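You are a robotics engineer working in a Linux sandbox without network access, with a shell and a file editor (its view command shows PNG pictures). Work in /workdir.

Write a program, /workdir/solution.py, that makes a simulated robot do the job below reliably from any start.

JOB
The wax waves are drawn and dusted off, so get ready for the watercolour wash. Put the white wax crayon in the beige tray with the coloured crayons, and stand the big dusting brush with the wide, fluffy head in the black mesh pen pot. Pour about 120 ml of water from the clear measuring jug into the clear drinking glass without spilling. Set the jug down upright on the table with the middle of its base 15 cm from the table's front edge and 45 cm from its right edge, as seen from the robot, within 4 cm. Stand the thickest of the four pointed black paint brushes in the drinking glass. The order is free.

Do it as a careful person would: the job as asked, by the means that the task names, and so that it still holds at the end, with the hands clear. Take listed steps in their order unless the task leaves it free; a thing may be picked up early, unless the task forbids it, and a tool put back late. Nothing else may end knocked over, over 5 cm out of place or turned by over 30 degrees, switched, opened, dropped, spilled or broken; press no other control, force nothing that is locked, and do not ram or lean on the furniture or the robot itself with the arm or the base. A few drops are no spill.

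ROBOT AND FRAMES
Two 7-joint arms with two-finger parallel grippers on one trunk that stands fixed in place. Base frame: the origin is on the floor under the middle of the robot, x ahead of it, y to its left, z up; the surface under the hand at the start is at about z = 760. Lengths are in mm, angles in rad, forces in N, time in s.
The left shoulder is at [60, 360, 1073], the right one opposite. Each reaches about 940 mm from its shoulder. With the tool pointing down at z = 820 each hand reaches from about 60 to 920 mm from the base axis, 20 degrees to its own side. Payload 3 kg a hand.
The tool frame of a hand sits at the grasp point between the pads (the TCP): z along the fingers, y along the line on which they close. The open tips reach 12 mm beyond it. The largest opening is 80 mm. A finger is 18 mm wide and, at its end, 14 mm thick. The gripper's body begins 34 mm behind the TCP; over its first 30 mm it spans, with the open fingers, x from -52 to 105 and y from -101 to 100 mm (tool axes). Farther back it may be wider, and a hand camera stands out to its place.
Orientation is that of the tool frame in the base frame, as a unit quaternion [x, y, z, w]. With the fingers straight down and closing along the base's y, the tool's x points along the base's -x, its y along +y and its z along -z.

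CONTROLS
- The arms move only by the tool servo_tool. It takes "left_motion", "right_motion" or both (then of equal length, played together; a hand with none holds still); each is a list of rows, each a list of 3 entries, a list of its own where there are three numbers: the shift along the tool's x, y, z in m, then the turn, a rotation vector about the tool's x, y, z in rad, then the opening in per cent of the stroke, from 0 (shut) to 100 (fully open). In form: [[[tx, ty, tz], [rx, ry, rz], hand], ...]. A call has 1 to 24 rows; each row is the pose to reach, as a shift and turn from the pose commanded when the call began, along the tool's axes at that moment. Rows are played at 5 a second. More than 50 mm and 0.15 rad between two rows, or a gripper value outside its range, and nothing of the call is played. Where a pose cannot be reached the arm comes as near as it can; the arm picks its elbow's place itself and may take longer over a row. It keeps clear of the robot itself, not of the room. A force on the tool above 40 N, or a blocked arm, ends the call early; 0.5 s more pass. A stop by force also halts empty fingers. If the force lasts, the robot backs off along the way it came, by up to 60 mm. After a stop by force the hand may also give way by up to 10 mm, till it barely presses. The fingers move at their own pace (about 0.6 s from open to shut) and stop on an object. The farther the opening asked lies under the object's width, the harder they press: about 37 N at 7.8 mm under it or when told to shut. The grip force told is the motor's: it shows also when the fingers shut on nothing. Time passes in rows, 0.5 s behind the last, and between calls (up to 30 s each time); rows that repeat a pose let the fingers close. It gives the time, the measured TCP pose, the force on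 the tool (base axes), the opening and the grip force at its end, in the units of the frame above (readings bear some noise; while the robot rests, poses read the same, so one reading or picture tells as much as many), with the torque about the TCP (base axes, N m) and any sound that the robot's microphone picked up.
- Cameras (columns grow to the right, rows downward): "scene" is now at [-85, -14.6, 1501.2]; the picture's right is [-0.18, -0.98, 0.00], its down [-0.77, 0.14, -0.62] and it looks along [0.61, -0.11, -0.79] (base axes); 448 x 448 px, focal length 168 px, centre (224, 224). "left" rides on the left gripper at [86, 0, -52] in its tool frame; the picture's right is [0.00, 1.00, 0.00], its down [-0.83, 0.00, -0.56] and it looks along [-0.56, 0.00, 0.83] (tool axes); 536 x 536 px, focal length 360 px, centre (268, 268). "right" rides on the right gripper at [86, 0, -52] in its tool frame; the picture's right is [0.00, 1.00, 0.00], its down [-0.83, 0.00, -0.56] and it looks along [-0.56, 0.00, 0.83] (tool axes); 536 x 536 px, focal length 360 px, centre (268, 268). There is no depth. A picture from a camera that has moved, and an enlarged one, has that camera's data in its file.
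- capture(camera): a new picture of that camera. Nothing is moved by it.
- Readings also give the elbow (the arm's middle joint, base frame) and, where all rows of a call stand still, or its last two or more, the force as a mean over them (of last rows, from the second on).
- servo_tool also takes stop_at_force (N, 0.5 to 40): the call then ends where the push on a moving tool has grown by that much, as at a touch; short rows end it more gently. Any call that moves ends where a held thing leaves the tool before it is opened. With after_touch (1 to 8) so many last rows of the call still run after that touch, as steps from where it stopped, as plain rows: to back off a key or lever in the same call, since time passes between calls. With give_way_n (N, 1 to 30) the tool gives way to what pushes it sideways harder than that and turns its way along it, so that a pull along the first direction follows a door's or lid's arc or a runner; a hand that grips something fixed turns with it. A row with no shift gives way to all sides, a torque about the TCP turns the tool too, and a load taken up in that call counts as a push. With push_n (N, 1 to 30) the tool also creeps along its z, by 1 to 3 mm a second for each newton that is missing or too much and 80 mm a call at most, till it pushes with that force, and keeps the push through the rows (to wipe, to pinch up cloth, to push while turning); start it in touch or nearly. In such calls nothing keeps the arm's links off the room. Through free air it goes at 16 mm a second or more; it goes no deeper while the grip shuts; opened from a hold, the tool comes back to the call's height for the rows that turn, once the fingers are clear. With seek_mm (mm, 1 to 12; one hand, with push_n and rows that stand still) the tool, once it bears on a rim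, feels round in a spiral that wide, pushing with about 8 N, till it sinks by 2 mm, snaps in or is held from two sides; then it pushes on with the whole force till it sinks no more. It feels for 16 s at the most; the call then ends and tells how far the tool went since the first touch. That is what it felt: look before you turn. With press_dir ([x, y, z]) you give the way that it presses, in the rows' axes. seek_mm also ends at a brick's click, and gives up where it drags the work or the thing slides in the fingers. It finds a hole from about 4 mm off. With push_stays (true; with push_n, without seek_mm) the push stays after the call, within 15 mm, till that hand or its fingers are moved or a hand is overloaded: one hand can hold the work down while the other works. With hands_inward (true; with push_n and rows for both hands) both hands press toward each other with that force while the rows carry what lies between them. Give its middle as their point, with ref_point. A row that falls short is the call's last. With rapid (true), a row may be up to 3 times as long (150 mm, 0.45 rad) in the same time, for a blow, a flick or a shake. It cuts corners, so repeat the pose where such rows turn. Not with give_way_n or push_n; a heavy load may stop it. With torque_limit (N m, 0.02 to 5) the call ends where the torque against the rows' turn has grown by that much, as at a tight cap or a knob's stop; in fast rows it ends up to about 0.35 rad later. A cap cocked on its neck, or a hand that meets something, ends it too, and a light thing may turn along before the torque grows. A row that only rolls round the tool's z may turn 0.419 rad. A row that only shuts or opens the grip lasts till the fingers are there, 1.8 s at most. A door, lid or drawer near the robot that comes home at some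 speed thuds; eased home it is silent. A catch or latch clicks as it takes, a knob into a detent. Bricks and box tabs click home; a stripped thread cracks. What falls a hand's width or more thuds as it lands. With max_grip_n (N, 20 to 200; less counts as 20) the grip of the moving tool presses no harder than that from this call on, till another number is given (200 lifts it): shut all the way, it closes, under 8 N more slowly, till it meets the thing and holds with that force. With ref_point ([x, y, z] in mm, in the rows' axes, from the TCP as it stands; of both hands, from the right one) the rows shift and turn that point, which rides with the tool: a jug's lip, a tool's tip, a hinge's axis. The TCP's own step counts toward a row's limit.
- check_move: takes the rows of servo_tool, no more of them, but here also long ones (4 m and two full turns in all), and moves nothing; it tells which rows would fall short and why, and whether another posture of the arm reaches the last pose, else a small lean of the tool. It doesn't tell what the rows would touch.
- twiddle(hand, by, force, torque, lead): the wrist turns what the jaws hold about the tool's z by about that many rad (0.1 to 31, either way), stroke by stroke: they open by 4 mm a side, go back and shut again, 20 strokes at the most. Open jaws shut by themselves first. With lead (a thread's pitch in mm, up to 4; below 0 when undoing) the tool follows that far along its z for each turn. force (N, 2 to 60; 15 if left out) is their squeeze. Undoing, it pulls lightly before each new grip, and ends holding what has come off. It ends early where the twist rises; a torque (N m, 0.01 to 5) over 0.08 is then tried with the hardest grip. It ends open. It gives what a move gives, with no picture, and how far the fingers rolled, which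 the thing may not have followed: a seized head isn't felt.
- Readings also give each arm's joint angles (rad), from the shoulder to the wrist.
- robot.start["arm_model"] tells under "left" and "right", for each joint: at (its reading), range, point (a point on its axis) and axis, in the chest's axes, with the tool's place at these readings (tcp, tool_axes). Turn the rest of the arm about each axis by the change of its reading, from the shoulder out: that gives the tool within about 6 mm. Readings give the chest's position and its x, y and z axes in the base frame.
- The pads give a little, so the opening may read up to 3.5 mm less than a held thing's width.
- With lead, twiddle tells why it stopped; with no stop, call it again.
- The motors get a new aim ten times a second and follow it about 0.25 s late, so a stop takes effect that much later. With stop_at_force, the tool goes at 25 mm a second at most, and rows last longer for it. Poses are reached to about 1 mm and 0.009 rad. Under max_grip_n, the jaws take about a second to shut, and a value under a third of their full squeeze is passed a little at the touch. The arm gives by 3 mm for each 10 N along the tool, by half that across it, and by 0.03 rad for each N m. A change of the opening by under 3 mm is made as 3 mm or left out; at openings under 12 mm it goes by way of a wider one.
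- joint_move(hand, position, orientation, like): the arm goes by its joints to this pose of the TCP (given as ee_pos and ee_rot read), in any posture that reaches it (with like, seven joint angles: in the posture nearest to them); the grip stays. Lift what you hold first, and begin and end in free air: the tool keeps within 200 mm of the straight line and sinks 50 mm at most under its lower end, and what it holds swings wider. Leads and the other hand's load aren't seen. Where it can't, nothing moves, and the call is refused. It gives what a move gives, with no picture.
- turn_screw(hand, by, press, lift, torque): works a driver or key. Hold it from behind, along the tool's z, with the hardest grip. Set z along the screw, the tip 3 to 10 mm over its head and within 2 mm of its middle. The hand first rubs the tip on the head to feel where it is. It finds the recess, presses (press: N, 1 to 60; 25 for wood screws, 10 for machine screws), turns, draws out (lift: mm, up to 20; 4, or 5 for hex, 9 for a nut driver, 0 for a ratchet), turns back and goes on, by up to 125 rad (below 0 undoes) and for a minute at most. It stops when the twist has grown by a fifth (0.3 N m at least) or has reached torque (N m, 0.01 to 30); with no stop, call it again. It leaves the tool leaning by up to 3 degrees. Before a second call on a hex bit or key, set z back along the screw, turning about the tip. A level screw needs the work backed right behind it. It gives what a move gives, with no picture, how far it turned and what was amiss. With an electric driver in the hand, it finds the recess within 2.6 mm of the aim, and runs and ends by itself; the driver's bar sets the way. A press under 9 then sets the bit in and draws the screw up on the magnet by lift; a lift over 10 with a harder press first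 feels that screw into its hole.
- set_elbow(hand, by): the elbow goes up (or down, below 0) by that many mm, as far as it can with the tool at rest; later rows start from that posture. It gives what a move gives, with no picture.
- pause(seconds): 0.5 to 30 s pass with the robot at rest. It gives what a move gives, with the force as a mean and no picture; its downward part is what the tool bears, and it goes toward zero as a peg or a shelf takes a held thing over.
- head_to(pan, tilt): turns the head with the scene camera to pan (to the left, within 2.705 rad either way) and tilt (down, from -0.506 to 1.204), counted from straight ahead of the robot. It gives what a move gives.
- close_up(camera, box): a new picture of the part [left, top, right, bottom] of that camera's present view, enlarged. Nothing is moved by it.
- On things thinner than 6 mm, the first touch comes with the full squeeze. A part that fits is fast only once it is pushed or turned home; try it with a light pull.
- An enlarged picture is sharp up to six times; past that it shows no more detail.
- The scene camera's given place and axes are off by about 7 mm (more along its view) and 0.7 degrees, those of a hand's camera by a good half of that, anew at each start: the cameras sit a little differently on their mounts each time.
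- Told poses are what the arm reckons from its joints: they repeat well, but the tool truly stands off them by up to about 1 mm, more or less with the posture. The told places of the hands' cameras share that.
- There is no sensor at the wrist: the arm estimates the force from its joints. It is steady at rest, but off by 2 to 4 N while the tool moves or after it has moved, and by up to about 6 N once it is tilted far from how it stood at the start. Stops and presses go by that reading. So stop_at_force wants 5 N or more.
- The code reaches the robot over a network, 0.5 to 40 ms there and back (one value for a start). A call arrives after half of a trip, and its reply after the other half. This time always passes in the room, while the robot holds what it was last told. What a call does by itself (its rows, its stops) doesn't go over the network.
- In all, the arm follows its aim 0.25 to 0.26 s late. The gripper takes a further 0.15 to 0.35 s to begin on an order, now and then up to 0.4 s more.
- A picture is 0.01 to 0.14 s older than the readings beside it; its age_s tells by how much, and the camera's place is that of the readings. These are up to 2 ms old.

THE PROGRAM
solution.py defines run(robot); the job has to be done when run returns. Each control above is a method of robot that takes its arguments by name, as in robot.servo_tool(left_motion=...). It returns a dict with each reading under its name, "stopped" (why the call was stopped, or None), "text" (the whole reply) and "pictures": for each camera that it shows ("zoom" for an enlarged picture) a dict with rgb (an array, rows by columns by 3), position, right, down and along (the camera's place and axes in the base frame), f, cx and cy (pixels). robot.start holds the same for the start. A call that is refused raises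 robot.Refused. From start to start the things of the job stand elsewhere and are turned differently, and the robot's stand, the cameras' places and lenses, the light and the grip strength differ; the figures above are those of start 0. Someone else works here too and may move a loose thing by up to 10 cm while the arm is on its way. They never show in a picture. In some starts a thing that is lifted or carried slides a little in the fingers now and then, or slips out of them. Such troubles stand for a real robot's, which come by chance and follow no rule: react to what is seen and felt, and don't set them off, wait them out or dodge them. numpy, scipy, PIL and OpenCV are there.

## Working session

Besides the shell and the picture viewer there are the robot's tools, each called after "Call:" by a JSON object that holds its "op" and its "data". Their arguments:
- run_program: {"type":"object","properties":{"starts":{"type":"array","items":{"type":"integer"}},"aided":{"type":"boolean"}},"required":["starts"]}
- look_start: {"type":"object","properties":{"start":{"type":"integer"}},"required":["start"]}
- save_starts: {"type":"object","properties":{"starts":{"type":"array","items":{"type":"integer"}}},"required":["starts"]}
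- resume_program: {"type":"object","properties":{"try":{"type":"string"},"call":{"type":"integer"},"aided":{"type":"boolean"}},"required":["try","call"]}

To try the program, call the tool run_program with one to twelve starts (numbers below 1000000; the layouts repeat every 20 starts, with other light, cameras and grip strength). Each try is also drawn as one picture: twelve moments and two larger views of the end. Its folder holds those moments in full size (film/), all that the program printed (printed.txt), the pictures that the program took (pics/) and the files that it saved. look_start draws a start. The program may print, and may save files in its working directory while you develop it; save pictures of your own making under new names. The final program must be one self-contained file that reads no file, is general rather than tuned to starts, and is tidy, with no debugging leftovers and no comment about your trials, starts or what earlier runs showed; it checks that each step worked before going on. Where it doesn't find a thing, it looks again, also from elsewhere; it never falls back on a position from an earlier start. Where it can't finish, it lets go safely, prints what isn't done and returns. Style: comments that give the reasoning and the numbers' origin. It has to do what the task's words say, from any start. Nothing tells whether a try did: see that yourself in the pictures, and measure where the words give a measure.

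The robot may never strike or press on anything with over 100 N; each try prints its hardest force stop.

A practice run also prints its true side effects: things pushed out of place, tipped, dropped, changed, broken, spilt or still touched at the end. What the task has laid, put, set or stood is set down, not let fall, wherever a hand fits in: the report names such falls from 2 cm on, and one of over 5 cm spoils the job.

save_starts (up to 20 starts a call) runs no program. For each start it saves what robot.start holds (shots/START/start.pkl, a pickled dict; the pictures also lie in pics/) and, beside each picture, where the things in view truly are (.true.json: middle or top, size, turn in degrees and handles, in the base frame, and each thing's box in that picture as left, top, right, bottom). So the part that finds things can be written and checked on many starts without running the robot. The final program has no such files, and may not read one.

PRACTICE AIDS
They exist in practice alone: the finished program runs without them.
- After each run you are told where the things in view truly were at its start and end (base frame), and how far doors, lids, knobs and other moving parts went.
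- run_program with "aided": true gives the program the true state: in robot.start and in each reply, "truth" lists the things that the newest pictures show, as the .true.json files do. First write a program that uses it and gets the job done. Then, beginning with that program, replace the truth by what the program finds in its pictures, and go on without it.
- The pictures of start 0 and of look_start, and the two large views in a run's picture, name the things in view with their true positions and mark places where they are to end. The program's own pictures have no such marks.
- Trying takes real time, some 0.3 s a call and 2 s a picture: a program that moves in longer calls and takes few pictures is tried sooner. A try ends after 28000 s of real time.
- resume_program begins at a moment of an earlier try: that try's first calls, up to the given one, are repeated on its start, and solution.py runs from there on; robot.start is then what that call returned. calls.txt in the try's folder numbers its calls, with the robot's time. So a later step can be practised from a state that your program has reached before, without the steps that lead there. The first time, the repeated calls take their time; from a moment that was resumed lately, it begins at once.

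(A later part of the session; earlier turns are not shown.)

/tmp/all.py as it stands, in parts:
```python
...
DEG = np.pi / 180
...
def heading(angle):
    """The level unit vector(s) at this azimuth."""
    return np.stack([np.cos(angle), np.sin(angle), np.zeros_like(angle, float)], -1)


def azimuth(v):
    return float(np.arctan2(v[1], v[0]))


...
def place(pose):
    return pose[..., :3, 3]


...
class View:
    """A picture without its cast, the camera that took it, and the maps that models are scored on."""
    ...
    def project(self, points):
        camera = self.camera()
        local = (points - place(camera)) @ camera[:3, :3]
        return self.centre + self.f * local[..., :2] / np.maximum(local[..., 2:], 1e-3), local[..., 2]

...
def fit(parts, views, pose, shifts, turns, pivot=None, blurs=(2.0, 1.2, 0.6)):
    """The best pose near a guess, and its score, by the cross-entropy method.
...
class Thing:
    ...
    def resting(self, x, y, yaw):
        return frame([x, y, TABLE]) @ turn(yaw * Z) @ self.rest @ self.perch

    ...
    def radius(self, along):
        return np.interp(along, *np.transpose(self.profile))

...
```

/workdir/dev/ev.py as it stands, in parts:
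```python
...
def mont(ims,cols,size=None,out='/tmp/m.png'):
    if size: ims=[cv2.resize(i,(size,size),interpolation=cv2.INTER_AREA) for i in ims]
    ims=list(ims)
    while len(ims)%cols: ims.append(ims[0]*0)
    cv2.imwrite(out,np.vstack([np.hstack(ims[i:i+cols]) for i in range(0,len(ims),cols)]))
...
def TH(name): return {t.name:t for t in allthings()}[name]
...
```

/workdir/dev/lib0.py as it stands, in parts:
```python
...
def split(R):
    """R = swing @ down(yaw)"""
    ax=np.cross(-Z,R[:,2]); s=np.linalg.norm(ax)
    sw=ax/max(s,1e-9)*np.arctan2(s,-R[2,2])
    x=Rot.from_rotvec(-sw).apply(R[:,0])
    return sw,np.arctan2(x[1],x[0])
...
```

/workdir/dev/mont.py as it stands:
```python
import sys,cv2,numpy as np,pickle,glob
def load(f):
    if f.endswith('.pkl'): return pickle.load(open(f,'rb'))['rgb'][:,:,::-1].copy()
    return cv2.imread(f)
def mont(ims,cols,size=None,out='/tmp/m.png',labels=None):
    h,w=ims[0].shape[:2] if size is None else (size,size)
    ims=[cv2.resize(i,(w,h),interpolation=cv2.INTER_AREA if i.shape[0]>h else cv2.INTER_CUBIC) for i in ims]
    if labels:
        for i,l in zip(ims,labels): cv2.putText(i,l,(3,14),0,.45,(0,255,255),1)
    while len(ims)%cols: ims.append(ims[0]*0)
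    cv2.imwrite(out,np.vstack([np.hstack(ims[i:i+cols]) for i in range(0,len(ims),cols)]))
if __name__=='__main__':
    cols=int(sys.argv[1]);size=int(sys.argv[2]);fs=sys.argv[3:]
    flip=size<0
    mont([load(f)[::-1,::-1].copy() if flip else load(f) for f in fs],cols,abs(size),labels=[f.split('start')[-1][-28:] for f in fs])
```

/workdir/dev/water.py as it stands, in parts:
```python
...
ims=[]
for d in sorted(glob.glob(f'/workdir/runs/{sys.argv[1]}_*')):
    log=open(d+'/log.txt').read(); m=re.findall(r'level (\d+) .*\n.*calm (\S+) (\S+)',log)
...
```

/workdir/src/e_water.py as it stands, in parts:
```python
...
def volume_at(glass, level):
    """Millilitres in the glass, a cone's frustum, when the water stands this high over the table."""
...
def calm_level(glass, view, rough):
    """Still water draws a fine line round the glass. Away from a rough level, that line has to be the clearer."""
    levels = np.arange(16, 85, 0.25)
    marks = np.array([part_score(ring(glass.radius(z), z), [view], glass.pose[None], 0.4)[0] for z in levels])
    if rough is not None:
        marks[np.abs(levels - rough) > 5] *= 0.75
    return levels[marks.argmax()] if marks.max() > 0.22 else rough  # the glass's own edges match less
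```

Call:
{"op": "run_program", "data": {"starts": [287,288,289,290,291,292,293]}}

```text
start 287: the program ran to its end; ended at 472 s after 245 calls; force stops 1, the hardest at 40 N; side effects: none; picture: runs/038_start287/film.png
truly, at the start (base frame, mm): white wax crayon middle [736.0, 155.0, 768.0], turned 93.0 degrees; crayon tray top [468.0, 276.0, 762.0], turned -99.0 degrees; soft dusting brush middle [297.0, 120.0, 770.0], turned -84.0 degrees; pen pot top [529.0, 434.0, 764.0], turned 86.0 degrees; measuring jug middle [384.0, -183.0, 832.0], turned 170.0 degrees; brush glass middle [443.0, 85.0, 806.0], turned -166.0 degrees; front of the craft table top [405.0, 100.0, 760.0], turned -90.0 degrees; thick paint brush middle [569.0, 70.0, 766.0], turned -105.0 degrees; pen pot middle [529.0, 434.0, 809.0], turned 86.0 degrees; yellow wax crayon middle [478.0, 339.0, 766.0], turned -9.0 degrees; orange wax crayon middle [476.0, 328.0, 766.0], turned -8.0 degrees; red wax crayon middle [474.0, 316.0, 766.0], turned -9.0 degrees; blue wax crayon middle [473.0, 305.0, 766.0], turned -8.0 degrees; green wax crayon middle [471.0, 294.0, 766.0], turned -9.0 degrees; crayon tray middle [468.0, 276.0, 769.0], turned -99.0 degrees; mixing flap middle [618.0, -71.0, 771.0], turned to 180.0 degrees (shut 0.0, open 180.0)
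truly, at the end (base frame, mm): white wax crayon middle [462.0, 248.0, 766.0], turned 133.0 degrees; crayon tray top [468.0, 276.0, 762.0], turned -99.0 degrees; soft dusting brush middle [508.0, 435.0, 849.0], turned 180.0 degrees; pen pot top [529.0, 434.0, 764.0], turned 86.0 degrees; measuring jug middle [429.0, -188.0, 832.0], turned 21.0 degrees; brush glass middle [443.0, 85.0, 806.0], turned -166.0 degrees; front of the craft table top [405.0, 100.0, 760.0], turned -90.0 degrees; thick paint brush middle [407.0, 77.0, 861.0], turned 14.0 degrees; pen pot middle [529.0, 434.0, 809.0], turned 86.0 degrees; yellow wax crayon middle [478.0, 339.0, 766.0], turned -9.0 degrees
truly, parts that move: mixing flap turns from 0 (shut) to 180 (open) degrees: 180 at the start, 180 to 180 on the way, 180 at the end; heat tool switch slides from 0 (shut) to 12 (open) mm: 0 at the start, 0 to 0 on the way, 0 at the end; pan clip slides from 0 (shut) to 1 (open) mm: -0.1 at the start, -0.1 to -0.1 on the way, -0.1 at the end
Trouble: the dusting brush slipped out of the fingers.
The glass holds about 119 ml.
The jug stands 144 mm from the front edge and 452 mm from the right one.
The jug stands 148 mm from the front edge and 452 mm from the right one.
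All done.

start 288: the program ran to its end; ended at 404 s after 211 calls; force stops 0; side effects: none; picture: runs/038_start288/film.png
truly, at the start (base frame, mm): white wax crayon middle [736.0, 5.0, 768.0], turned 93.0 degrees; crayon tray top [358.0, 276.0, 762.0], turned 104.0 degrees; soft dusting brush middle [297.0, 52.0, 770.0], turned 87.0 degrees; measuring jug middle [379.0, -411.0, 832.0], turned 85.0 degrees; brush glass middle [432.0, -79.0, 806.0], turned 32.0 degrees; front of the craft table top [405.0, -50.0, 760.0], turned -90.0 degrees; thick paint brush middle [541.0, -125.0, 766.0], turned -75.0 degrees; pen pot middle [538.0, 339.0, 809.0], turned -175.0 degrees; fine paint brush middle [672.0, 173.0, 763.0], turned 4.0 degrees; thin paint brush middle [692.0, 165.0, 764.0], turned 7.0 degrees; medium paint brush middle [701.0, 184.0, 765.0], turned 0.0 degrees; narrow brush towel middle [711.0, 178.0, 760.0], its own corners [[596.0, 216.0, 760.0], [598.0, 136.0, 760.0], [827.0, 141.0, 762.0], [825.0, 220.0, 761.0]], 100% lying open; practice card middle [660.0, 340.0, 760.0], turned -86.0 degrees; left-edge tape strip middle [736.0, 49.0, 764.0], turned -167.0 degrees; yellow wax crayon middle [374.0, 214.0, 766.0], turned -166.0 degrees; orange wax crayon middle [371.0, 225.0, 766.0], turned -164.0 degrees
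truly, at the end (base frame, mm): white wax crayon middle [350.0, 304.0, 766.0], turned 52.0 degrees; crayon tray top [358.0, 276.0, 762.0], turned 104.0 degrees; soft dusting brush middle [518.0, 336.0, 849.0], turned -176.0 degrees; pen pot top [538.0, 339.0, 764.0], turned -175.0 degrees; measuring jug middle [428.0, -360.0, 832.0], turned -61.0 degrees; brush glass middle [432.0, -79.0, 806.0], turned 32.0 degrees; front of the craft table top [405.0, -50.0, 760.0], turned -90.0 degrees; thick paint brush middle [395.0, -84.0, 862.0], turned 3.0 degrees; roll of paper tape middle [595.0, -560.0, 766.0], turned -90.0 degrees; pen pot middle [538.0, 339.0, 809.0], turned -175.0 degrees
truly, parts that move: mixing flap turns from 0 (shut) to 180 (open) degrees: 180 at the start, 164.2 to 180 on the way, 180 at the end; pan clip slides from 0 (shut) to 1 (open) mm: -0.1 at the start, -0.1 to -0.1 on the way, -0.1 at the end; watercolour tin lid turns from 0 (shut) to 180 (open) degrees: 180 at the start, 180 to 180 on the way, 180 at the end; heat tool switch slides from 0 (shut) to 12 (open) mm: 0 at the start, 0 to 0 on the way, 0 at the end
The glass holds about 121 ml.
The jug stands 149 mm from the front edge and 451 mm from the right one.
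The jug stands 151 mm from the front edge and 451 mm from the right one.
All done.

start 289: the program ran to its end; ended at 406 s after 210 calls; force stops 0; side effects: none; picture: runs/038_start289/film.png
truly, at the start (base frame, mm): white wax crayon middle [736.0, 155.0, 768.0], turned 93.0 degrees; crayon tray top [415.0, 419.0, 762.0], turned 87.0 degrees; soft dusting brush middle [330.0, 180.0, 770.0], turned -90.0 degrees; pen pot top [531.0, 349.0, 764.0], turned 96.0 degrees; measuring jug middle [489.0, -207.0, 832.0], turned 44.0 degrees; brush glass middle [411.0, 65.0, 806.0], turned 18.0 degrees; front of the craft table top [405.0, 100.0, 760.0], turned -90.0 degrees; thick paint brush middle [552.0, 49.0, 766.0], turned 81.0 degrees; pen pot middle [531.0, 349.0, 809.0], turned 96.0 degrees; dark indigo paint pan middle [658.0, -111.0, 766.0], turned -101.0 degrees; mixing flap middle [618.0, -71.0, 771.0], turned to 180.0 degrees (shut 0.0, open 180.0); brown paint pan middle [655.0, -127.0, 766.0], turned -101.0 degrees; pink paint pan middle [661.0, -95.0, 766.0], turned -101.0 degrees; red paint pan middle [693.0, -112.0, 766.0], turned -101.0 degrees; dark green paint pan middle [690.0, -132.0, 766.0], turned -101.0 degrees; olive pan of lemon paint middle [697.0, -95.0, 766.0], turned -101.0 degrees
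truly, at the end (base frame, mm): white wax crayon middle [416.0, 447.0, 766.0], turned 140.0 degrees; crayon tray top [415.0, 419.0, 762.0], turned 87.0 degrees; soft dusting brush middle [512.0, 357.0, 849.0], turned 164.0 degrees; pen pot top [531.0, 349.0, 764.0], turned 96.0 degrees; measuring jug middle [434.0, -208.0, 832.0], turned -28.0 degrees; brush glass middle [411.0, 65.0, 806.0], turned 18.0 degrees; front of the craft table top [405.0, 100.0, 760.0], turned -90.0 degrees; thick paint brush middle [375.0, 72.0, 862.0], turned -7.0 degrees; crayon tray middle [415.0, 419.0, 769.0], turned 87.0 degrees; green wax crayon middle [414.0, 401.0, 766.0], turned 177.0 degrees; blue wax crayon middle [414.0, 390.0, 766.0], turned 178.0 degrees; red wax crayon middle [413.0, 378.0, 766.0], turned 177.0 degrees; pen pot middle [531.0, 349.0, 809.0], turned 96.0 degrees; orange wax crayon middle [413.0, 367.0, 766.0], turned 178.0 degrees; yellow wax crayon middle [412.0, 355.0, 766.0], turned 177.0 degrees
truly, parts that move: mixing flap turns from 0 (shut) to 180 (open) degrees: 180 at the start, 180 to 180 on the way, 180 at the end; heat tool switch slides from 0 (shut) to 12 (open) mm: 0 at the start, 0 to 0 on the way, 0 at the end; pan clip slides from 0 (shut) to 1 (open) mm: -0.1 at the start, -0.1 to -0.1 on the way, -0.1 at the end
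The glass holds about 118 ml.
The jug stands 149 mm from the front edge and 449 mm from the right one.
The jug stands 152 mm from the front edge and 449 mm from the right one.
All done.

start 290: the program ran to its end; ended at 500 s after 257 calls; force stops 0; side effects: none; picture: runs/038_start290/film.png
truly, at the start (base frame, mm): white wax crayon middle [786.0, 155.0, 768.0], turned 93.0 degrees; crayon tray top [460.0, 413.0, 762.0], turned 109.0 degrees; soft dusting brush middle [386.0, 35.0, 770.0], turned -94.0 degrees; pen pot top [590.0, 390.0, 764.0], turned -90.0 degrees; measuring jug middle [527.0, -133.0, 832.0], turned 87.0 degrees; brush glass middle [543.0, 170.0, 806.0], turned 17.0 degrees; front of the craft table top [455.0, 100.0, 760.0], turned -90.0 degrees; thick paint brush middle [620.0, 199.0, 766.0], turned -90.0 degrees; mixing flap middle [668.0, -71.0, 771.0], turned to 180.0 degrees (shut 0.0, open 180.0); brown paint pan middle [705.0, -127.0, 766.0], turned -101.0 degrees; dark indigo paint pan middle [708.0, -111.0, 766.0], turned -101.0 degrees; pink paint pan middle [711.0, -95.0, 766.0], turned -101.0 degrees; orange pan of yellow paint middle [715.0, -73.0, 766.0], turned -101.0 degrees; dark violet paint pan middle [719.0, -54.0, 766.0], turned -101.0 degrees; crimson paint pan middle [723.0, -33.0, 766.0], turned -101.0 degrees; watercolour tin middle [731.0, -83.0, 766.0], turned -101.0 degrees
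truly, at the end (base frame, mm): white wax crayon middle [455.0, 439.0, 766.0], turned 161.0 degrees; crayon tray top [460.0, 413.0, 762.0], turned 109.0 degrees; soft dusting brush middle [570.0, 394.0, 850.0], turned 168.0 degrees; pen pot top [590.0, 390.0, 764.0], turned -90.0 degrees; measuring jug middle [485.0, -206.0, 832.0], turned -28.0 degrees; brush glass middle [543.0, 170.0, 806.0], turned 17.0 degrees; front of the craft table top [455.0, 100.0, 760.0], turned -90.0 degrees; thick paint brush middle [541.0, 207.0, 862.0], turned -80.0 degrees; crayon tray middle [460.0, 413.0, 769.0], turned 109.0 degrees; green wax crayon middle [466.0, 396.0, 766.0], turned -161.0 degrees; blue wax crayon middle [470.0, 385.0, 766.0], turned -160.0 degrees; red wax crayon middle [474.0, 374.0, 766.0], turned -161.0 degrees; pen pot middle [590.0, 390.0, 809.0], turned -90.0 degrees; orange wax crayon middle [477.0, 363.0, 766.0], turned -160.0 degrees; yellow wax crayon middle [481.0, 352.0, 766.0], turned -161.0 degrees
truly, parts that move: mixing flap turns from 0 (shut) to 180 (open) degrees: 180 at the start, 180 to 180 on the way, 180 at the end; watercolour tin lid turns from 0 (shut) to 180 (open) degrees: 180 at the start, 180 to 180 on the way, 180 at the end
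The glass holds about 120 ml.
The jug stands 152 mm from the front edge and 449 mm from the right one.
Trouble: the fingers did not get the thick paint brush.
The jug stands 153 mm from the front edge and 449 mm from the right one.
All done.

start 291: the program ran to its end; ended at 431 s after 216 calls; force stops 0; side effects: none; picture: runs/038_start291/film.png
truly, at the start (base frame, mm): white wax crayon middle [836.0, 55.0, 768.0], turned 93.0 degrees; crayon tray top [439.0, 293.0, 762.0], turned -91.0 degrees; soft dusting brush middle [394.0, -22.0, 770.0], turned 87.0 degrees; pen pot top [642.0, 315.0, 764.0], turned 92.0 degrees; measuring jug middle [564.0, -221.0, 832.0], turned 94.0 degrees; brush glass middle [483.0, -29.0, 806.0], turned -173.0 degrees; front of the craft table top [505.0, 0.0, 760.0], turned -90.0 degrees; thick paint brush middle [670.0, 99.0, 766.0], turned -90.0 degrees; brush glass top [483.0, -29.0, 772.0], turned -173.0 degrees; pen pot middle [642.0, 315.0, 809.0], turned 92.0 degrees; crayon tray middle [439.0, 293.0, 769.0], turned -91.0 degrees; green wax crayon middle [439.0, 311.0, 766.0], turned -1.0 degrees; blue wax crayon middle [440.0, 322.0, 766.0], turned 0.0 degrees; red wax crayon middle [440.0, 334.0, 766.0], turned -1.0 degrees; orange wax crayon middle [440.0, 345.0, 766.0], turned 0.0 degrees; mixing flap middle [718.0, -171.0, 771.0], turned to 180.0 degrees (shut 0.0, open 180.0)
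truly, at the end (base frame, mm): white wax crayon middle [437.0, 262.0, 766.0], turned 37.0 degrees; crayon tray top [439.0, 293.0, 762.0], turned -91.0 degrees; soft dusting brush middle [623.0, 322.0, 849.0], turned 162.0 degrees; measuring jug middle [529.0, -313.0, 832.0], turned -59.0 degrees; brush glass middle [483.0, -29.0, 806.0], turned -173.0 degrees; thick paint brush middle [448.0, -18.0, 861.0], turned -18.0 degrees; yellow wax crayon middle [440.0, 357.0, 766.0], turned -1.0 degrees; orange wax crayon middle [440.0, 346.0, 766.0], turned 0.0 degrees; red wax crayon middle [440.0, 334.0, 766.0], turned -1.0 degrees
truly, parts that move: mixing flap turns from 0 (shut) to 180 (open) degrees: 180 at the start, 180 to 180 on the way, 180 at the end; watercolour tin lid turns from 0 (shut) to 180 (open) degrees: 180 at the start, 180 to 180 on the way, 180 at the end
The glass holds about 121 ml.
The jug stands 153 mm from the front edge and 448 mm from the right one.
The jug stands 151 mm from the front edge and 451 mm from the right one.
All done.

start 292: the program ran to its end; ended at 526 s after 263 calls; force stops 0; side effects: none; picture: runs/038_start292/film.png
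truly, at the start (base frame, mm): white wax crayon middle [786.0, 205.0, 768.0], turned 93.0 degrees; crayon tray top [471.0, 340.0, 762.0], turned 99.0 degrees; soft dusting brush middle [349.0, 228.0, 770.0], turned 82.0 degrees; pen pot top [590.0, 440.0, 764.0], turned -90.0 degrees; measuring jug middle [478.0, -57.0, 832.0], turned 64.0 degrees; brush glass middle [449.0, 116.0, 806.0], turned -101.0 degrees; front of the craft table top [455.0, 150.0, 760.0], turned -90.0 degrees; thick paint brush middle [628.0, 209.0, 766.0], turned -85.0 degrees; pen pot middle [590.0, 440.0, 809.0], turned -90.0 degrees; crayon tray middle [471.0, 340.0, 769.0], turned 99.0 degrees; green wax crayon middle [474.0, 322.0, 766.0], turned -171.0 degrees; blue wax crayon middle [476.0, 311.0, 766.0], turned -170.0 degrees; red wax crayon middle [477.0, 299.0, 766.0], turned -171.0 degrees; orange wax crayon middle [479.0, 288.0, 766.0], turned -170.0 degrees; yellow wax crayon middle [481.0, 277.0, 766.0], turned -171.0 degrees; mixing flap middle [668.0, -21.0, 771.0], turned to 180.0 degrees (shut 0.0, open 180.0)
truly, at the end (base frame, mm): white wax crayon middle [464.0, 365.0, 766.0], turned -133.0 degrees; crayon tray top [471.0, 340.0, 762.0], turned 99.0 degrees; soft dusting brush middle [570.0, 439.0, 849.0], turned -179.0 degrees; pen pot top [590.0, 440.0, 764.0], turned -90.0 degrees; measuring jug middle [479.0, -159.0, 832.0], turned -55.0 degrees; brush glass middle [449.0, 116.0, 806.0], turned -101.0 degrees; thick paint brush middle [415.0, 130.0, 862.0], turned -18.0 degrees; pen pot middle [590.0, 440.0, 809.0], turned -90.0 degrees; crayon tray middle [471.0, 340.0, 769.0], turned 99.0 degrees
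truly, parts that move: mixing flap turns from 0 (shut) to 180 (open) degrees: 180 at the start, 180 to 180 on the way, 180 at the end
The glass holds about 123 ml.
The jug stands 151 mm from the front edge and 450 mm from the right one.
Trouble: the thick paint brush slipped out of the fingers.
The jug stands 152 mm from the front edge and 452 mm from the right one.
All done.

start 293: the program ran to its end; ended at 413 s after 209 calls; force stops 0; side effects: none; picture: runs/038_start293/film.png
truly, at the start (base frame, mm): white wax crayon middle [736.0, 105.0, 768.0], turned 93.0 degrees; crayon tray top [466.0, 173.0, 762.0], turned -73.0 degrees; soft dusting brush middle [301.0, 0.0, 770.0], turned -92.0 degrees; pen pot top [529.0, 367.0, 764.0], turned -15.0 degrees; measuring jug middle [368.0, -256.0, 832.0], turned 30.0 degrees; brush glass middle [445.0, -42.0, 806.0], turned -22.0 degrees; front of the craft table top [405.0, 50.0, 760.0], turned -90.0 degrees; thick paint brush middle [581.0, 114.0, 766.0], turned -89.0 degrees; pen pot middle [529.0, 367.0, 809.0], turned -15.0 degrees; green wax crayon middle [461.0, 190.0, 766.0], turned 17.0 degrees; crayon tray middle [466.0, 173.0, 769.0], turned -73.0 degrees; blue wax crayon middle [458.0, 201.0, 766.0], turned 18.0 degrees; red wax crayon middle [454.0, 212.0, 766.0], turned 17.0 degrees; orange wax crayon middle [451.0, 223.0, 766.0], turned 18.0 degrees; fine paint brush middle [672.0, 273.0, 763.0], turned 4.0 degrees; yellow wax crayon middle [448.0, 234.0, 766.0], turned 17.0 degrees
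truly, at the end (base frame, mm): white wax crayon middle [474.0, 145.0, 766.0], turned 158.0 degrees; crayon tray top [466.0, 173.0, 762.0], turned -73.0 degrees; soft dusting brush middle [509.0, 369.0, 850.0], turned 178.0 degrees; pen pot top [529.0, 367.0, 764.0], turned -15.0 degrees; measuring jug middle [436.0, -256.0, 832.0], turned -27.0 degrees; brush glass middle [445.0, -42.0, 806.0], turned -22.0 degrees; front of the craft table top [405.0, 50.0, 760.0], turned -90.0 degrees; thick paint brush middle [411.0, -28.0, 862.0], turned -18.0 degrees; pen pot middle [529.0, 367.0, 809.0], turned -15.0 degrees; roll of paper tape middle [595.0, -460.0, 766.0], turned -90.0 degrees
truly, parts that move: mixing flap turns from 0 (shut) to 180 (open) degrees: 180 at the start, 180 to 180 on the way, 180 at the end
The glass holds about 124 ml.
The jug stands 151 mm from the front edge and 449 mm from the right one.
The jug stands 153 mm from the front edge and 450 mm from the right one.
All done.
```

```bash
cd /workdir/dev; cat > water2.py <<'E'
"""final builds: the last sharp close-up of the glass, with the glass fitted anew and ticks for 100/120/140 ml"""
from ev import *
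import json
GL={280:(434,66),281:(388,224),282:(354,86),283:(477,-46),284:(261,-115),285:(481,-13),286:(491,-71),287:(443,85),288:(432,-79),289:(411,65),290:(543,170),291:(483,-29),292:(449,116),293:(445,-42)}
GL.update(eval(sys.argv[2]) if len(sys.argv)>2 else {})
ims=[]
for d in sorted(glob.glob(f'/workdir/runs/{sys.argv[1]}_*')):
    s=int(d.split('start')[-1]); js=[(f,json.load(open(f))) for f in sorted(glob.glob(d+'/pics/*zoom.json'))]
    f,j=[x for x in js if x[1]['f']>1100][-1]; j={k:np.array(x) for k,x in j.items()}; j['rgb']=cv2.imread(f[:-4]+'png')[:,:,::-1]
    v=View(j,np.ones(3),np.zeros(6),np.array([[0,0,5000,1.]])); g=TH('glass'); g.pose=fit(g.parts,[v],g.resting(*GL[s],0),(3,3,3),(0,0,0))[0]
    l=calm_level(g,v,None); print(s,l and round(volume_at(g,l)))
    im=np.ascontiguousarray((255*(v.rgb/255)**.7).astype('u1')[:,:,::-1]); a0=azimuth(place(v.told)-place(g.pose)); ls=np.arange(12,80,.1)
    for ml,c in ((100,(255,128,0)),(120,(0,255,0)),(140,(0,0,255))):
        z=np.interp(ml,[volume_at(g,x) for x in ls],ls)
        for a in (-90,-30,0,30,90,180):
            p=v.project((place(g.pose)+heading(a0+a*DEG)*g.radius(z)+Z*z)[None])[0][0]; cv2.circle(im,tuple(int(round(x)) for x in p),3,c,-1)
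    im=cv2.resize(im[::-1,::-1],(320,320),interpolation=cv2.INTER_AREA); cv2.putText(im,str(s),(5,20),0,.7,(0,255,255),2); ims.append(im)
mont(ims,5)
E
python water2.py '03[78]'; grep -v -E "^[0-9]+ [0-9.]+ s [a-z_]+$" ../runs/038_start287/calls.txt | head; ls ../runs/038_start287/pics | grep png | tr '\n' ' '
```

```text
280 124
281 122
282 125
283 129
284 125
285 119
286 119
287 125
288 123
289 121
290 124
291 121
292 123
293 125
000_left.png 000_right.png 000_scene.png 003_left.png 006_right.png 010_right.png 013_right.png 017_left.png 022_left.png 026_left.png 035_left.png 043_left.png 047_left.png 056_zoom.png 057_left.png 063_zoom.png 070_left.png 071_zoom.png 081_right.png 082_left.png 088_left.png 099_zoom.png 103_zoom.png 107_zoom.png 114_right.png 115_left.png 121_left.png 130_zoom.png 137_zoom.png 141_zoom.png 152_left.png 153_right.png 157_left.png 170_zoom.png 173_zoom.png 175_zoom.png 177_zoom.png 178_zoom.png 180_zoom.png 182_zoom.png 184_zoom.png 187_zoom.png 189_zoom.png 191_zoom.png 193_zoom.png 195_zoom.png 197_zoom.png 200_zoom.png 202_zoom.png 204_zoom.png 206_zoom.png 208_zoom.png 210_zoom.png 211_zoom.png 226_zoom.png 235_zoom.png 245_right.png 246_left.png 251_left.png 262_zoom.png 268_zoom.png 272_zoom.png 280_zoom.png 
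```

View /tmp/m.png

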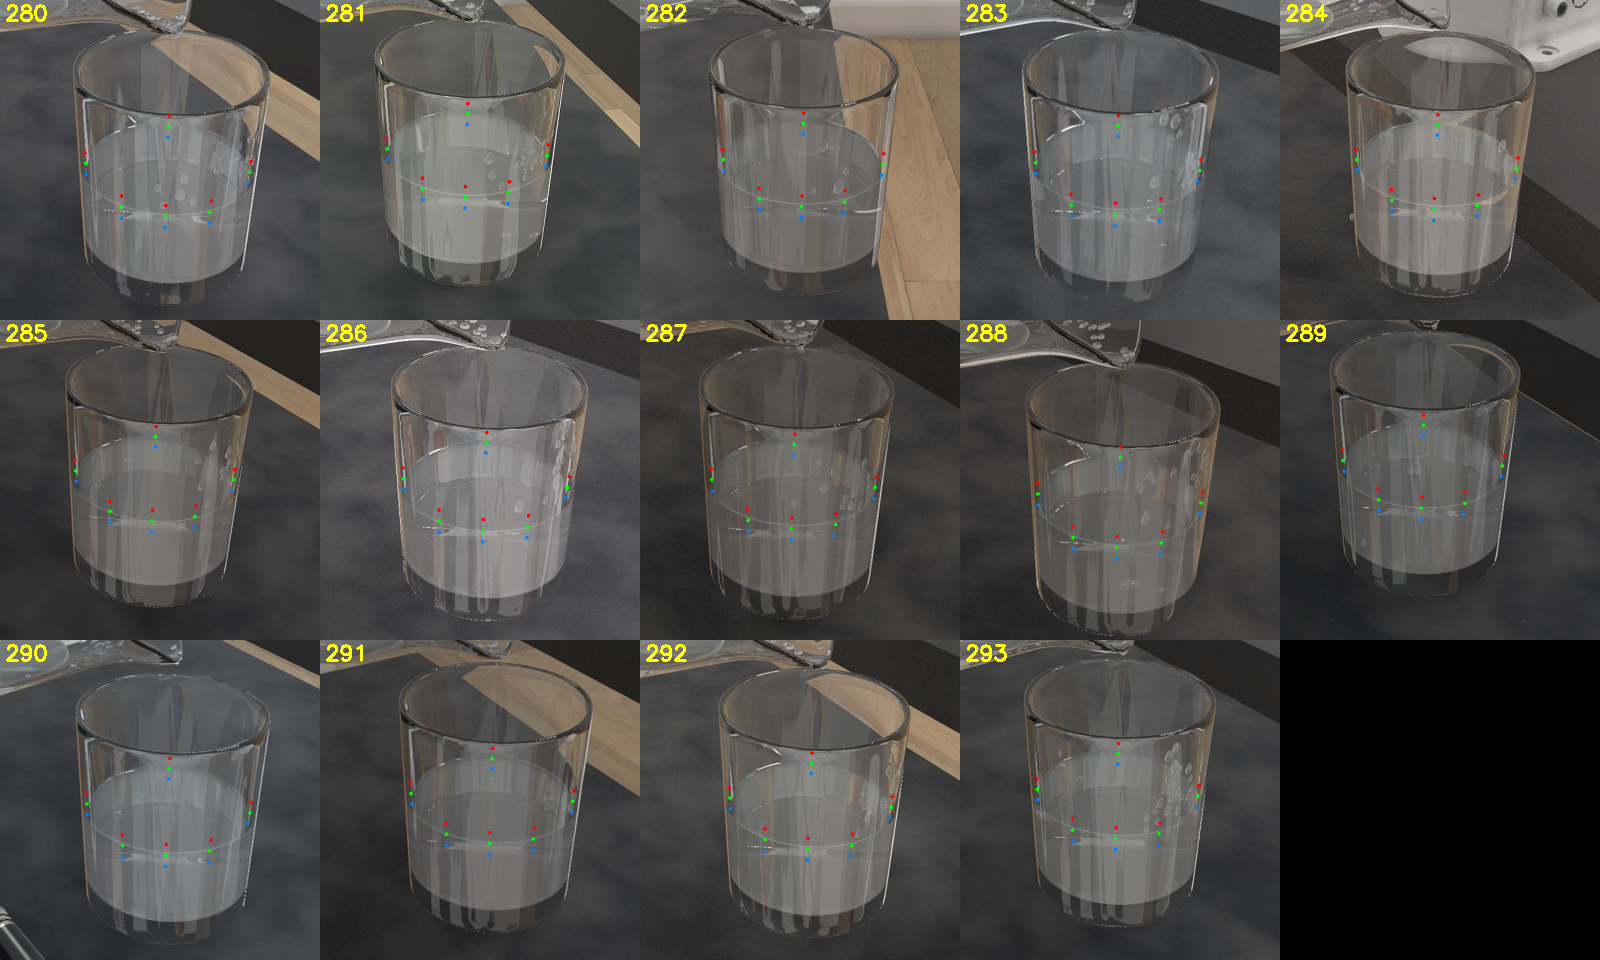

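```bash
cd /workdir/dev; P=../runs/038_start287/pics; python mont.py 4 -380 $P/099_zoom.png $P/103_zoom.png $P/121_left.png $P/141_zoom.png $P/226_zoom.png $P/235_zoom.png $P/272_zoom.png $P/280_zoom.png; awk '$1>=183 && $1<=212' ../runs/038_start287/calls.txt | tr '\n' ';'
```

```text
183 334.9 s servo_tool;184 334.9 s check_move;185 340.4 s servo_tool;186 341.5 s servo_tool;187 342.9 s joint_move;188 343.6 s check_move;189 348.9 s servo_tool;190 354.4 s servo_tool;191 357.5 s servo_tool;192 357.8 s check_move;193 362.5 s servo_tool;194 362.5 s close_up;195 365.2 s servo_tool;196 366.9 s servo_tool;197 369.6 s servo_tool;198 371.0 s servo_tool;199 373.0 s servo_tool;200 374.9 s servo_tool;201 376.4 s servo_tool;202 376.4 s close_up;203 378.7 s check_move;204 382.6 s servo_tool;205 384.5 s joint_move;206 385.3 s check_move;207 390.6 s servo_tool;208 391.5 s servo_tool;209 391.7 s check_move;210 395.9 s servo_tool;211 395.9 s capture;212 396.2 s capture;
```

View /tmp/m.png

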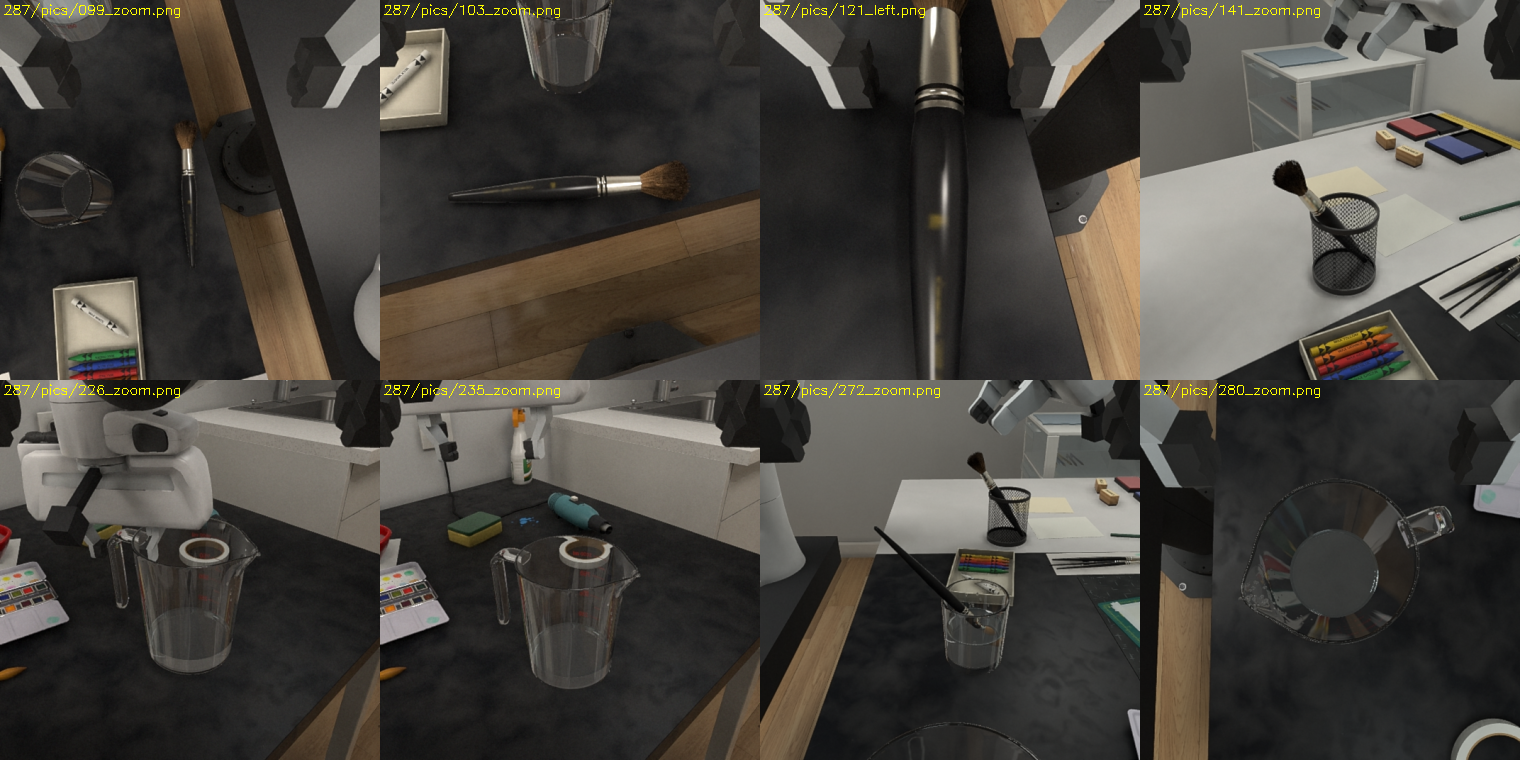

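Call:
{"op": "run_program", "data": {"starts": [294,295,296,297,298,299]}}

```text
start 294: the program ran to its end; ended at 1094 s after 515 calls; force stops 0; side effects: jug tipped; spilled 215 ml or g; jug was dropped, not set down; something was spilt; picture: runs/039_start294/film.png
truly, at the start (base frame, mm): white wax crayon middle [836.0, 205.0, 768.0], turned 93.0 degrees; crayon tray top [565.0, 284.0, 762.0], turned 15.0 degrees; soft dusting brush middle [423.0, -16.0, 770.0], turned 91.0 degrees; pen pot top [640.0, 440.0, 764.0], turned -90.0 degrees; measuring jug middle [603.0, 3.0, 832.0], turned -168.0 degrees; brush glass middle [404.0, 158.0, 806.0], turned 14.0 degrees; front of the craft table top [505.0, 150.0, 760.0], turned -90.0 degrees; thick paint brush middle [670.0, 249.0, 766.0], turned -90.0 degrees; brush glass top [404.0, 158.0, 772.0], turned 14.0 degrees; mixing flap middle [718.0, -21.0, 771.0], turned to 180.0 degrees (shut 0.0, open 180.0); brown paint pan middle [755.0, -77.0, 766.0], turned -101.0 degrees; dark indigo paint pan middle [758.0, -61.0, 766.0], turned -101.0 degrees; pink paint pan middle [761.0, -45.0, 766.0], turned -101.0 degrees; dark green paint pan middle [790.0, -82.0, 766.0], turned -101.0 degrees; yellow wax crayon middle [503.0, 267.0, 766.0], turned 105.0 degrees; orange wax crayon middle [514.0, 270.0, 766.0], turned 107.0 degrees
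truly, at the end (base frame, mm): white wax crayon middle [594.0, 293.0, 766.0], turned 68.0 degrees; crayon tray top [565.0, 284.0, 762.0], turned 15.0 degrees; soft dusting brush middle [620.0, 437.0, 849.0], turned -166.0 degrees; pen pot top [640.0, 440.0, 764.0], turned -90.0 degrees; measuring jug middle [313.0, -1176.0, 48.0], turned -140.0 degrees; brush glass middle [404.0, 158.0, 806.0], turned 14.0 degrees; front of the craft table top [505.0, 150.0, 760.0], turned -90.0 degrees; thick paint brush middle [368.0, 165.0, 862.0], turned -2.0 degrees; brush glass top [404.0, 158.0, 772.0], turned 14.0 degrees; pen pot middle [640.0, 440.0, 809.0], turned -90.0 degrees
truly, parts that move: mixing flap turns from 0 (shut) to 180 (open) degrees: 180 at the start, 180 to 180 on the way, 180 at the end; pan clip slides from 0 (shut) to 1 (open) mm: -0.1 at the start, -0.1 to -0.1 on the way, -0.1 at the end
Trouble: the jug slipped out of the fingers.
Trouble: the fingers did not get the jug.
Trouble: the jug is nowhere to be seen.
Trouble: the thick paint brush slipped out of the fingers.
Trouble: the jug is nowhere to be seen.
Not done: pour the water and set the jug down at its place.

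start 295: the program ran to its end; ended at 428 s after 218 calls; force stops 0; side effects: none; picture: runs/039_start295/film.png
truly, at the start (base frame, mm): white wax crayon middle [686.0, 55.0, 768.0], turned 93.0 degrees; crayon tray top [439.0, 107.0, 762.0], turned -87.0 degrees; soft dusting brush middle [265.0, 192.0, 770.0], turned 69.0 degrees; pen pot top [490.0, 290.0, 764.0], turned -90.0 degrees; measuring jug middle [388.0, -319.0, 832.0], turned -46.0 degrees; brush glass middle [319.0, -43.0, 806.0], turned 1.0 degrees; front of the craft table top [355.0, 0.0, 760.0], turned -90.0 degrees; thick paint brush middle [520.0, 99.0, 766.0], turned -90.0 degrees; pen pot middle [490.0, 290.0, 809.0], turned -90.0 degrees; fine paint brush middle [622.0, 223.0, 763.0], turned 4.0 degrees; medium paint brush middle [651.0, 234.0, 765.0], turned 0.0 degrees; thin paint brush middle [642.0, 215.0, 764.0], turned 7.0 degrees; mixing flap middle [568.0, -171.0, 771.0], turned to 180.0 degrees (shut 0.0, open 180.0); brown paint pan middle [605.0, -227.0, 766.0], turned -101.0 degrees; narrow brush towel middle [661.0, 228.0, 760.0], its own corners [[546.0, 266.0, 760.0], [548.0, 186.0, 760.0], [777.0, 191.0, 762.0], [775.0, 270.0, 761.0]], 100% lying open; dark indigo paint pan middle [608.0, -211.0, 766.0], turned -101.0 degrees
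truly, at the end (base frame, mm): white wax crayon middle [438.0, 76.0, 766.0], turned 143.0 degrees; crayon tray top [439.0, 107.0, 762.0], turned -87.0 degrees; soft dusting brush middle [485.0, 310.0, 849.0], turned 104.0 degrees; pen pot top [490.0, 290.0, 764.0], turned -90.0 degrees; measuring jug middle [379.0, -310.0, 832.0], turned -58.0 degrees; brush glass middle [319.0, -43.0, 806.0], turned 1.0 degrees; front of the craft table top [355.0, 0.0, 760.0], turned -90.0 degrees; thick paint brush middle [286.0, -60.0, 862.0], turned 20.0 degrees; roll of paper tape middle [545.0, -510.0, 766.0], turned -90.0 degrees; heat tool switch middle [669.0, -603.0, 815.0], slid to 0.0 (shut 0.0, open 12.0); flat greeting card middle [590.0, 530.0, 760.0], turned -93.0 degrees
truly, parts that move: mixing flap turns from 0 (shut) to 180 (open) degrees: 180 at the start, 180 to 180 on the way, 180 at the end; heat tool switch slides from 0 (shut) to 12 (open) mm: 0 at the start, 0 to 0 on the way, 0 at the end; watercolour tin lid turns from 0 (shut) to 180 (open) degrees: 180 at the start, 180 to 180 on the way, 180 at the end
The glass holds about 117 ml.
The jug stands 150 mm from the front edge and 449 mm from the right one.
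The jug stands 150 mm from the front edge and 450 mm from the right one.
All done.

start 296: the program ran to its end; ended at 501 s after 258 calls; force stops 0; side effects: none; picture: runs/039_start296/film.png
truly, at the start (base frame, mm): white wax crayon middle [786.0, 5.0, 768.0], turned 93.0 degrees; crayon tray top [381.0, 258.0, 762.0], turned -1.0 degrees; soft dusting brush middle [380.0, 30.0, 770.0], turned -90.0 degrees; measuring jug middle [534.0, -350.0, 832.0], turned 167.0 degrees; brush glass middle [456.0, -73.0, 806.0], turned -170.0 degrees; front of the craft table top [455.0, -50.0, 760.0], turned -90.0 degrees; thick paint brush middle [592.0, -91.0, 766.0], turned 115.0 degrees; brush glass top [456.0, -73.0, 772.0], turned -170.0 degrees; pen pot middle [586.0, 251.0, 809.0], turned -172.0 degrees; mixing flap middle [668.0, -221.0, 771.0], turned to 180.0 degrees (shut 0.0, open 180.0); crayon tray middle [381.0, 258.0, 769.0], turned -1.0 degrees; blue wax crayon middle [352.0, 258.0, 766.0], turned 91.0 degrees; red wax crayon middle [340.0, 258.0, 766.0], turned 89.0 degrees; orange wax crayon middle [329.0, 258.0, 766.0], turned 91.0 degrees; dark indigo paint pan middle [708.0, -261.0, 766.0], turned -101.0 degrees; brown paint pan middle [705.0, -277.0, 766.0], turned -101.0 degrees
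truly, at the end (base frame, mm): crayon tray top [381.0, 258.0, 762.0], turned -1.0 degrees; soft dusting brush middle [567.0, 259.0, 849.0], turned 163.0 degrees; pen pot top [586.0, 251.0, 764.0], turned -172.0 degrees; measuring jug middle [479.0, -362.0, 832.0], turned -59.0 degrees; brush glass middle [456.0, -73.0, 806.0], turned -170.0 degrees; front of the craft table top [455.0, -50.0, 760.0], turned -90.0 degrees; thick paint brush middle [419.0, -78.0, 862.0], turned 1.0 degrees
truly, parts that move: mixing flap turns from 0 (shut) to 180 (open) degrees: 180 at the start, 180 to 180 on the way, 180 at the end; pan clip slides from 0 (shut) to 1 (open) mm: -0.1 at the start, -0.1 to -0.1 on the way, -0.1 at the end
The glass holds about 127 ml.
The jug stands 152 mm from the front edge and 449 mm from the right one.
Trouble: the thick paint brush has been moved.
The jug stands 152 mm from the front edge and 449 mm from the right one.
All done.

start 297: the program ran to its end; ended at 472 s after 236 calls; force stops 0; side effects: none; picture: runs/039_start297/film.png
truly, at the start (base frame, mm): white wax crayon middle [786.0, 5.0, 768.0], turned 93.0 degrees; crayon tray top [452.0, 254.0, 762.0], turned 2.0 degrees; soft dusting brush middle [380.0, 30.0, 770.0], turned -90.0 degrees; pen pot top [589.0, 326.0, 764.0], turned 83.0 degrees; measuring jug middle [429.0, -416.0, 832.0], turned 177.0 degrees; brush glass middle [525.0, -96.0, 806.0], turned 101.0 degrees; front of the craft table top [455.0, -50.0, 760.0], turned -90.0 degrees; thick paint brush middle [588.0, 108.0, 766.0], turned -88.0 degrees; pen pot middle [589.0, 326.0, 809.0], turned 83.0 degrees; crayon tray middle [452.0, 254.0, 769.0], turned 2.0 degrees;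 fine paint brush middle [722.0, 174.0, 763.0], turned 4.0 degrees; mixing flap middle [668.0, -221.0, 771.0], turned to 180.0 degrees (shut 0.0, open 180.0); thin paint brush middle [742.0, 165.0, 764.0], turned 7.0 degrees
truly, at the end (base frame, mm): crayon tray top [452.0, 254.0, 762.0], turned 2.0 degrees; soft dusting brush middle [568.0, 330.0, 849.0], turned 168.0 degrees; pen pot top [588.0, 326.0, 764.0], turned 83.0 degrees; measuring jug middle [478.0, -363.0, 832.0], turned -58.0 degrees; brush glass middle [525.0, -96.0, 806.0], turned 101.0 degrees; front of the craft table top [455.0, -50.0, 760.0], turned -90.0 degrees; thick paint brush middle [488.0, -94.0, 862.0], turned 0.0 degrees
truly, parts that move: mixing flap turns from 0 (shut) to 180 (open) degrees: 180 at the start, 180 to 180 on the way, 180 at the end; watercolour tin lid turns from 0 (shut) to 180 (open) degrees: 180 at the start, 180 to 180 on the way, 180 at the end; pan clip slides from 0 (shut) to 1 (open) mm: -0.1 at the start, -0.1 to -0.1 on the way, -0.1 at the end; heat tool switch slides from 0 (shut) to 12 (open) mm: 0 at the start, 0 to 0 on the way, 0 at the end
The glass holds about 118 ml.
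The jug stands 154 mm from the front edge and 449 mm from the right one.
The jug stands 152 mm from the front edge and 452 mm from the right one.
All done.

start 298: the program ran to its end; ended at 465 s after 237 calls; force stops 0; side effects: none; picture: runs/039_start298/film.png
truly, at the start (base frame, mm): white wax crayon middle [786.0, 105.0, 768.0], turned 93.0 degrees; crayon tray top [446.0, 393.0, 762.0], turned 75.0 degrees; soft dusting brush middle [388.0, 110.0, 770.0], turned 94.0 degrees; pen pot top [582.0, 323.0, 764.0], turned -76.0 degrees; measuring jug middle [400.0, -311.0, 832.0], turned 15.0 degrees; brush glass middle [475.0, 12.0, 806.0], turned 113.0 degrees; front of the craft table top [455.0, 50.0, 760.0], turned -90.0 degrees; thick paint brush middle [611.0, 117.0, 766.0], turned 121.0 degrees; brush glass top [475.0, 12.0, 772.0], turned 113.0 degrees; pen pot middle [582.0, 323.0, 809.0], turned -76.0 degrees; mixing flap middle [668.0, -121.0, 771.0], turned to 180.0 degrees (shut 0.0, open 180.0); yellow wax crayon middle [430.0, 331.0, 766.0], turned 165.0 degrees; orange wax crayon middle [433.0, 342.0, 766.0], turned 166.0 degrees; red wax crayon middle [436.0, 353.0, 766.0], turned 165.0 degrees; blue wax crayon middle [439.0, 364.0, 766.0], turned 166.0 degrees; green wax crayon middle [441.0, 376.0, 766.0], turned 165.0 degrees
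truly, at the end (base frame, mm): white wax crayon middle [453.0, 421.0, 766.0], turned -52.0 degrees; crayon tray top [446.0, 393.0, 762.0], turned 75.0 degrees; soft dusting brush middle [563.0, 330.0, 849.0], turned 162.0 degrees; pen pot top [582.0, 323.0, 764.0], turned -76.0 degrees; measuring jug middle [480.0, -265.0, 832.0], turned -55.0 degrees; brush glass middle [475.0, 12.0, 806.0], turned 113.0 degrees; front of the craft table top [455.0, 50.0, 760.0], turned -90.0 degrees; thick paint brush middle [469.0, -24.0, 862.0], turned 77.0 degrees; crayon tray middle [446.0, 393.0, 769.0], turned 75.0 degrees; green wax crayon middle [441.0, 376.0, 766.0], turned 165.0 degrees; blue wax crayon middle [439.0, 364.0, 766.0], turned 166.0 degrees; red wax crayon middle [436.0, 353.0, 766.0], turned 165.0 degrees; orange wax crayon middle [433.0, 342.0, 766.0], turned 166.0 degrees; yellow wax crayon middle [430.0, 331.0, 766.0], turned 165.0 degrees
truly, parts that move: mixing flap turns from 0 (shut) to 180 (open) degrees: 180 at the start, 180 to 180 on the way, 180 at the end; heat tool switch slides from 0 (shut) to 12 (open) mm: 0 at the start, 0 to 0 on the way, 0 at the end; watercolour tin lid turns from 0 (shut) to 180 (open) degrees: 180 at the start, 180 to 180 on the way, 180 at the end
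The glass holds about 119 ml.
The jug stands 154 mm from the front edge and 447 mm from the right one.
The jug stands 150 mm from the front edge and 448 mm from the right one.
All done.

start 299: the program ran to its end; ended at 402 s after 212 calls; force stops 0; side effects: none; picture: runs/039_start299/film.png
truly, at the start (base frame, mm): white wax crayon middle [786.0, 105.0, 768.0], turned 93.0 degrees; crayon tray top [496.0, 224.0, 762.0], turned -65.0 degrees; soft dusting brush middle [356.0, 186.0, 770.0], turned -84.0 degrees; pen pot top [578.0, 380.0, 764.0], turned 104.0 degrees; measuring jug middle [410.0, -315.0, 832.0], turned -61.0 degrees; brush glass middle [472.0, 51.0, 806.0], turned -135.0 degrees; front of the craft table top [455.0, 50.0, 760.0], turned -90.0 degrees; thick paint brush middle [641.0, 19.0, 766.0], turned 91.0 degrees; green wax crayon middle [489.0, 240.0, 766.0], turned 25.0 degrees; blue wax crayon middle [484.0, 251.0, 766.0], turned 26.0 degrees; red wax crayon middle [479.0, 261.0, 766.0], turned 25.0 degrees; orange wax crayon middle [474.0, 272.0, 766.0], turned 26.0 degrees; crayon tray middle [496.0, 224.0, 769.0], turned -65.0 degrees; yellow wax crayon middle [469.0, 282.0, 766.0], turned 25.0 degrees; pen pot middle [578.0, 380.0, 809.0], turned 104.0 degrees; brown paint pan middle [705.0, -177.0, 766.0], turned -101.0 degrees
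truly, at the end (base frame, mm): white wax crayon middle [510.0, 194.0, 766.0], turned 63.0 degrees; crayon tray top [496.0, 224.0, 762.0], turned -65.0 degrees; soft dusting brush middle [446.0, 548.0, 770.0], turned 149.0 degrees; pen pot top [579.0, 380.0, 764.0], turned 104.0 degrees; measuring jug middle [480.0, -261.0, 832.0], turned -56.0 degrees; brush glass middle [472.0, 51.0, 806.0], turned -135.0 degrees; front of the craft table top [455.0, 50.0, 760.0], turned -90.0 degrees; thick paint brush middle [436.0, 56.0, 862.0], turned -5.0 degrees; pen pot middle [579.0, 380.0, 809.0], turned 104.0 degrees
truly, parts that move: mixing flap turns from 0 (shut) to 180 (open) degrees: 180 at the start, 168.7 to 180 on the way, 180 at the end; pan clip slides from 0 (shut) to 1 (open) mm: -0.1 at the start, -0.1 to -0.1 on the way, -0.1 at the end
Trouble: the dusting brush slipped out of the fingers.
Trouble: the right arm was stopped: stopped in row 1 (left hand): the held thing left the tool; the commanded pose is now the measured one.
The glass holds about 123 ml.
The jug stands 152 mm from the front edge and 450 mm from the right one.
The jug stands 152 mm from the front edge and 450 mm from the right one.
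All done.
```

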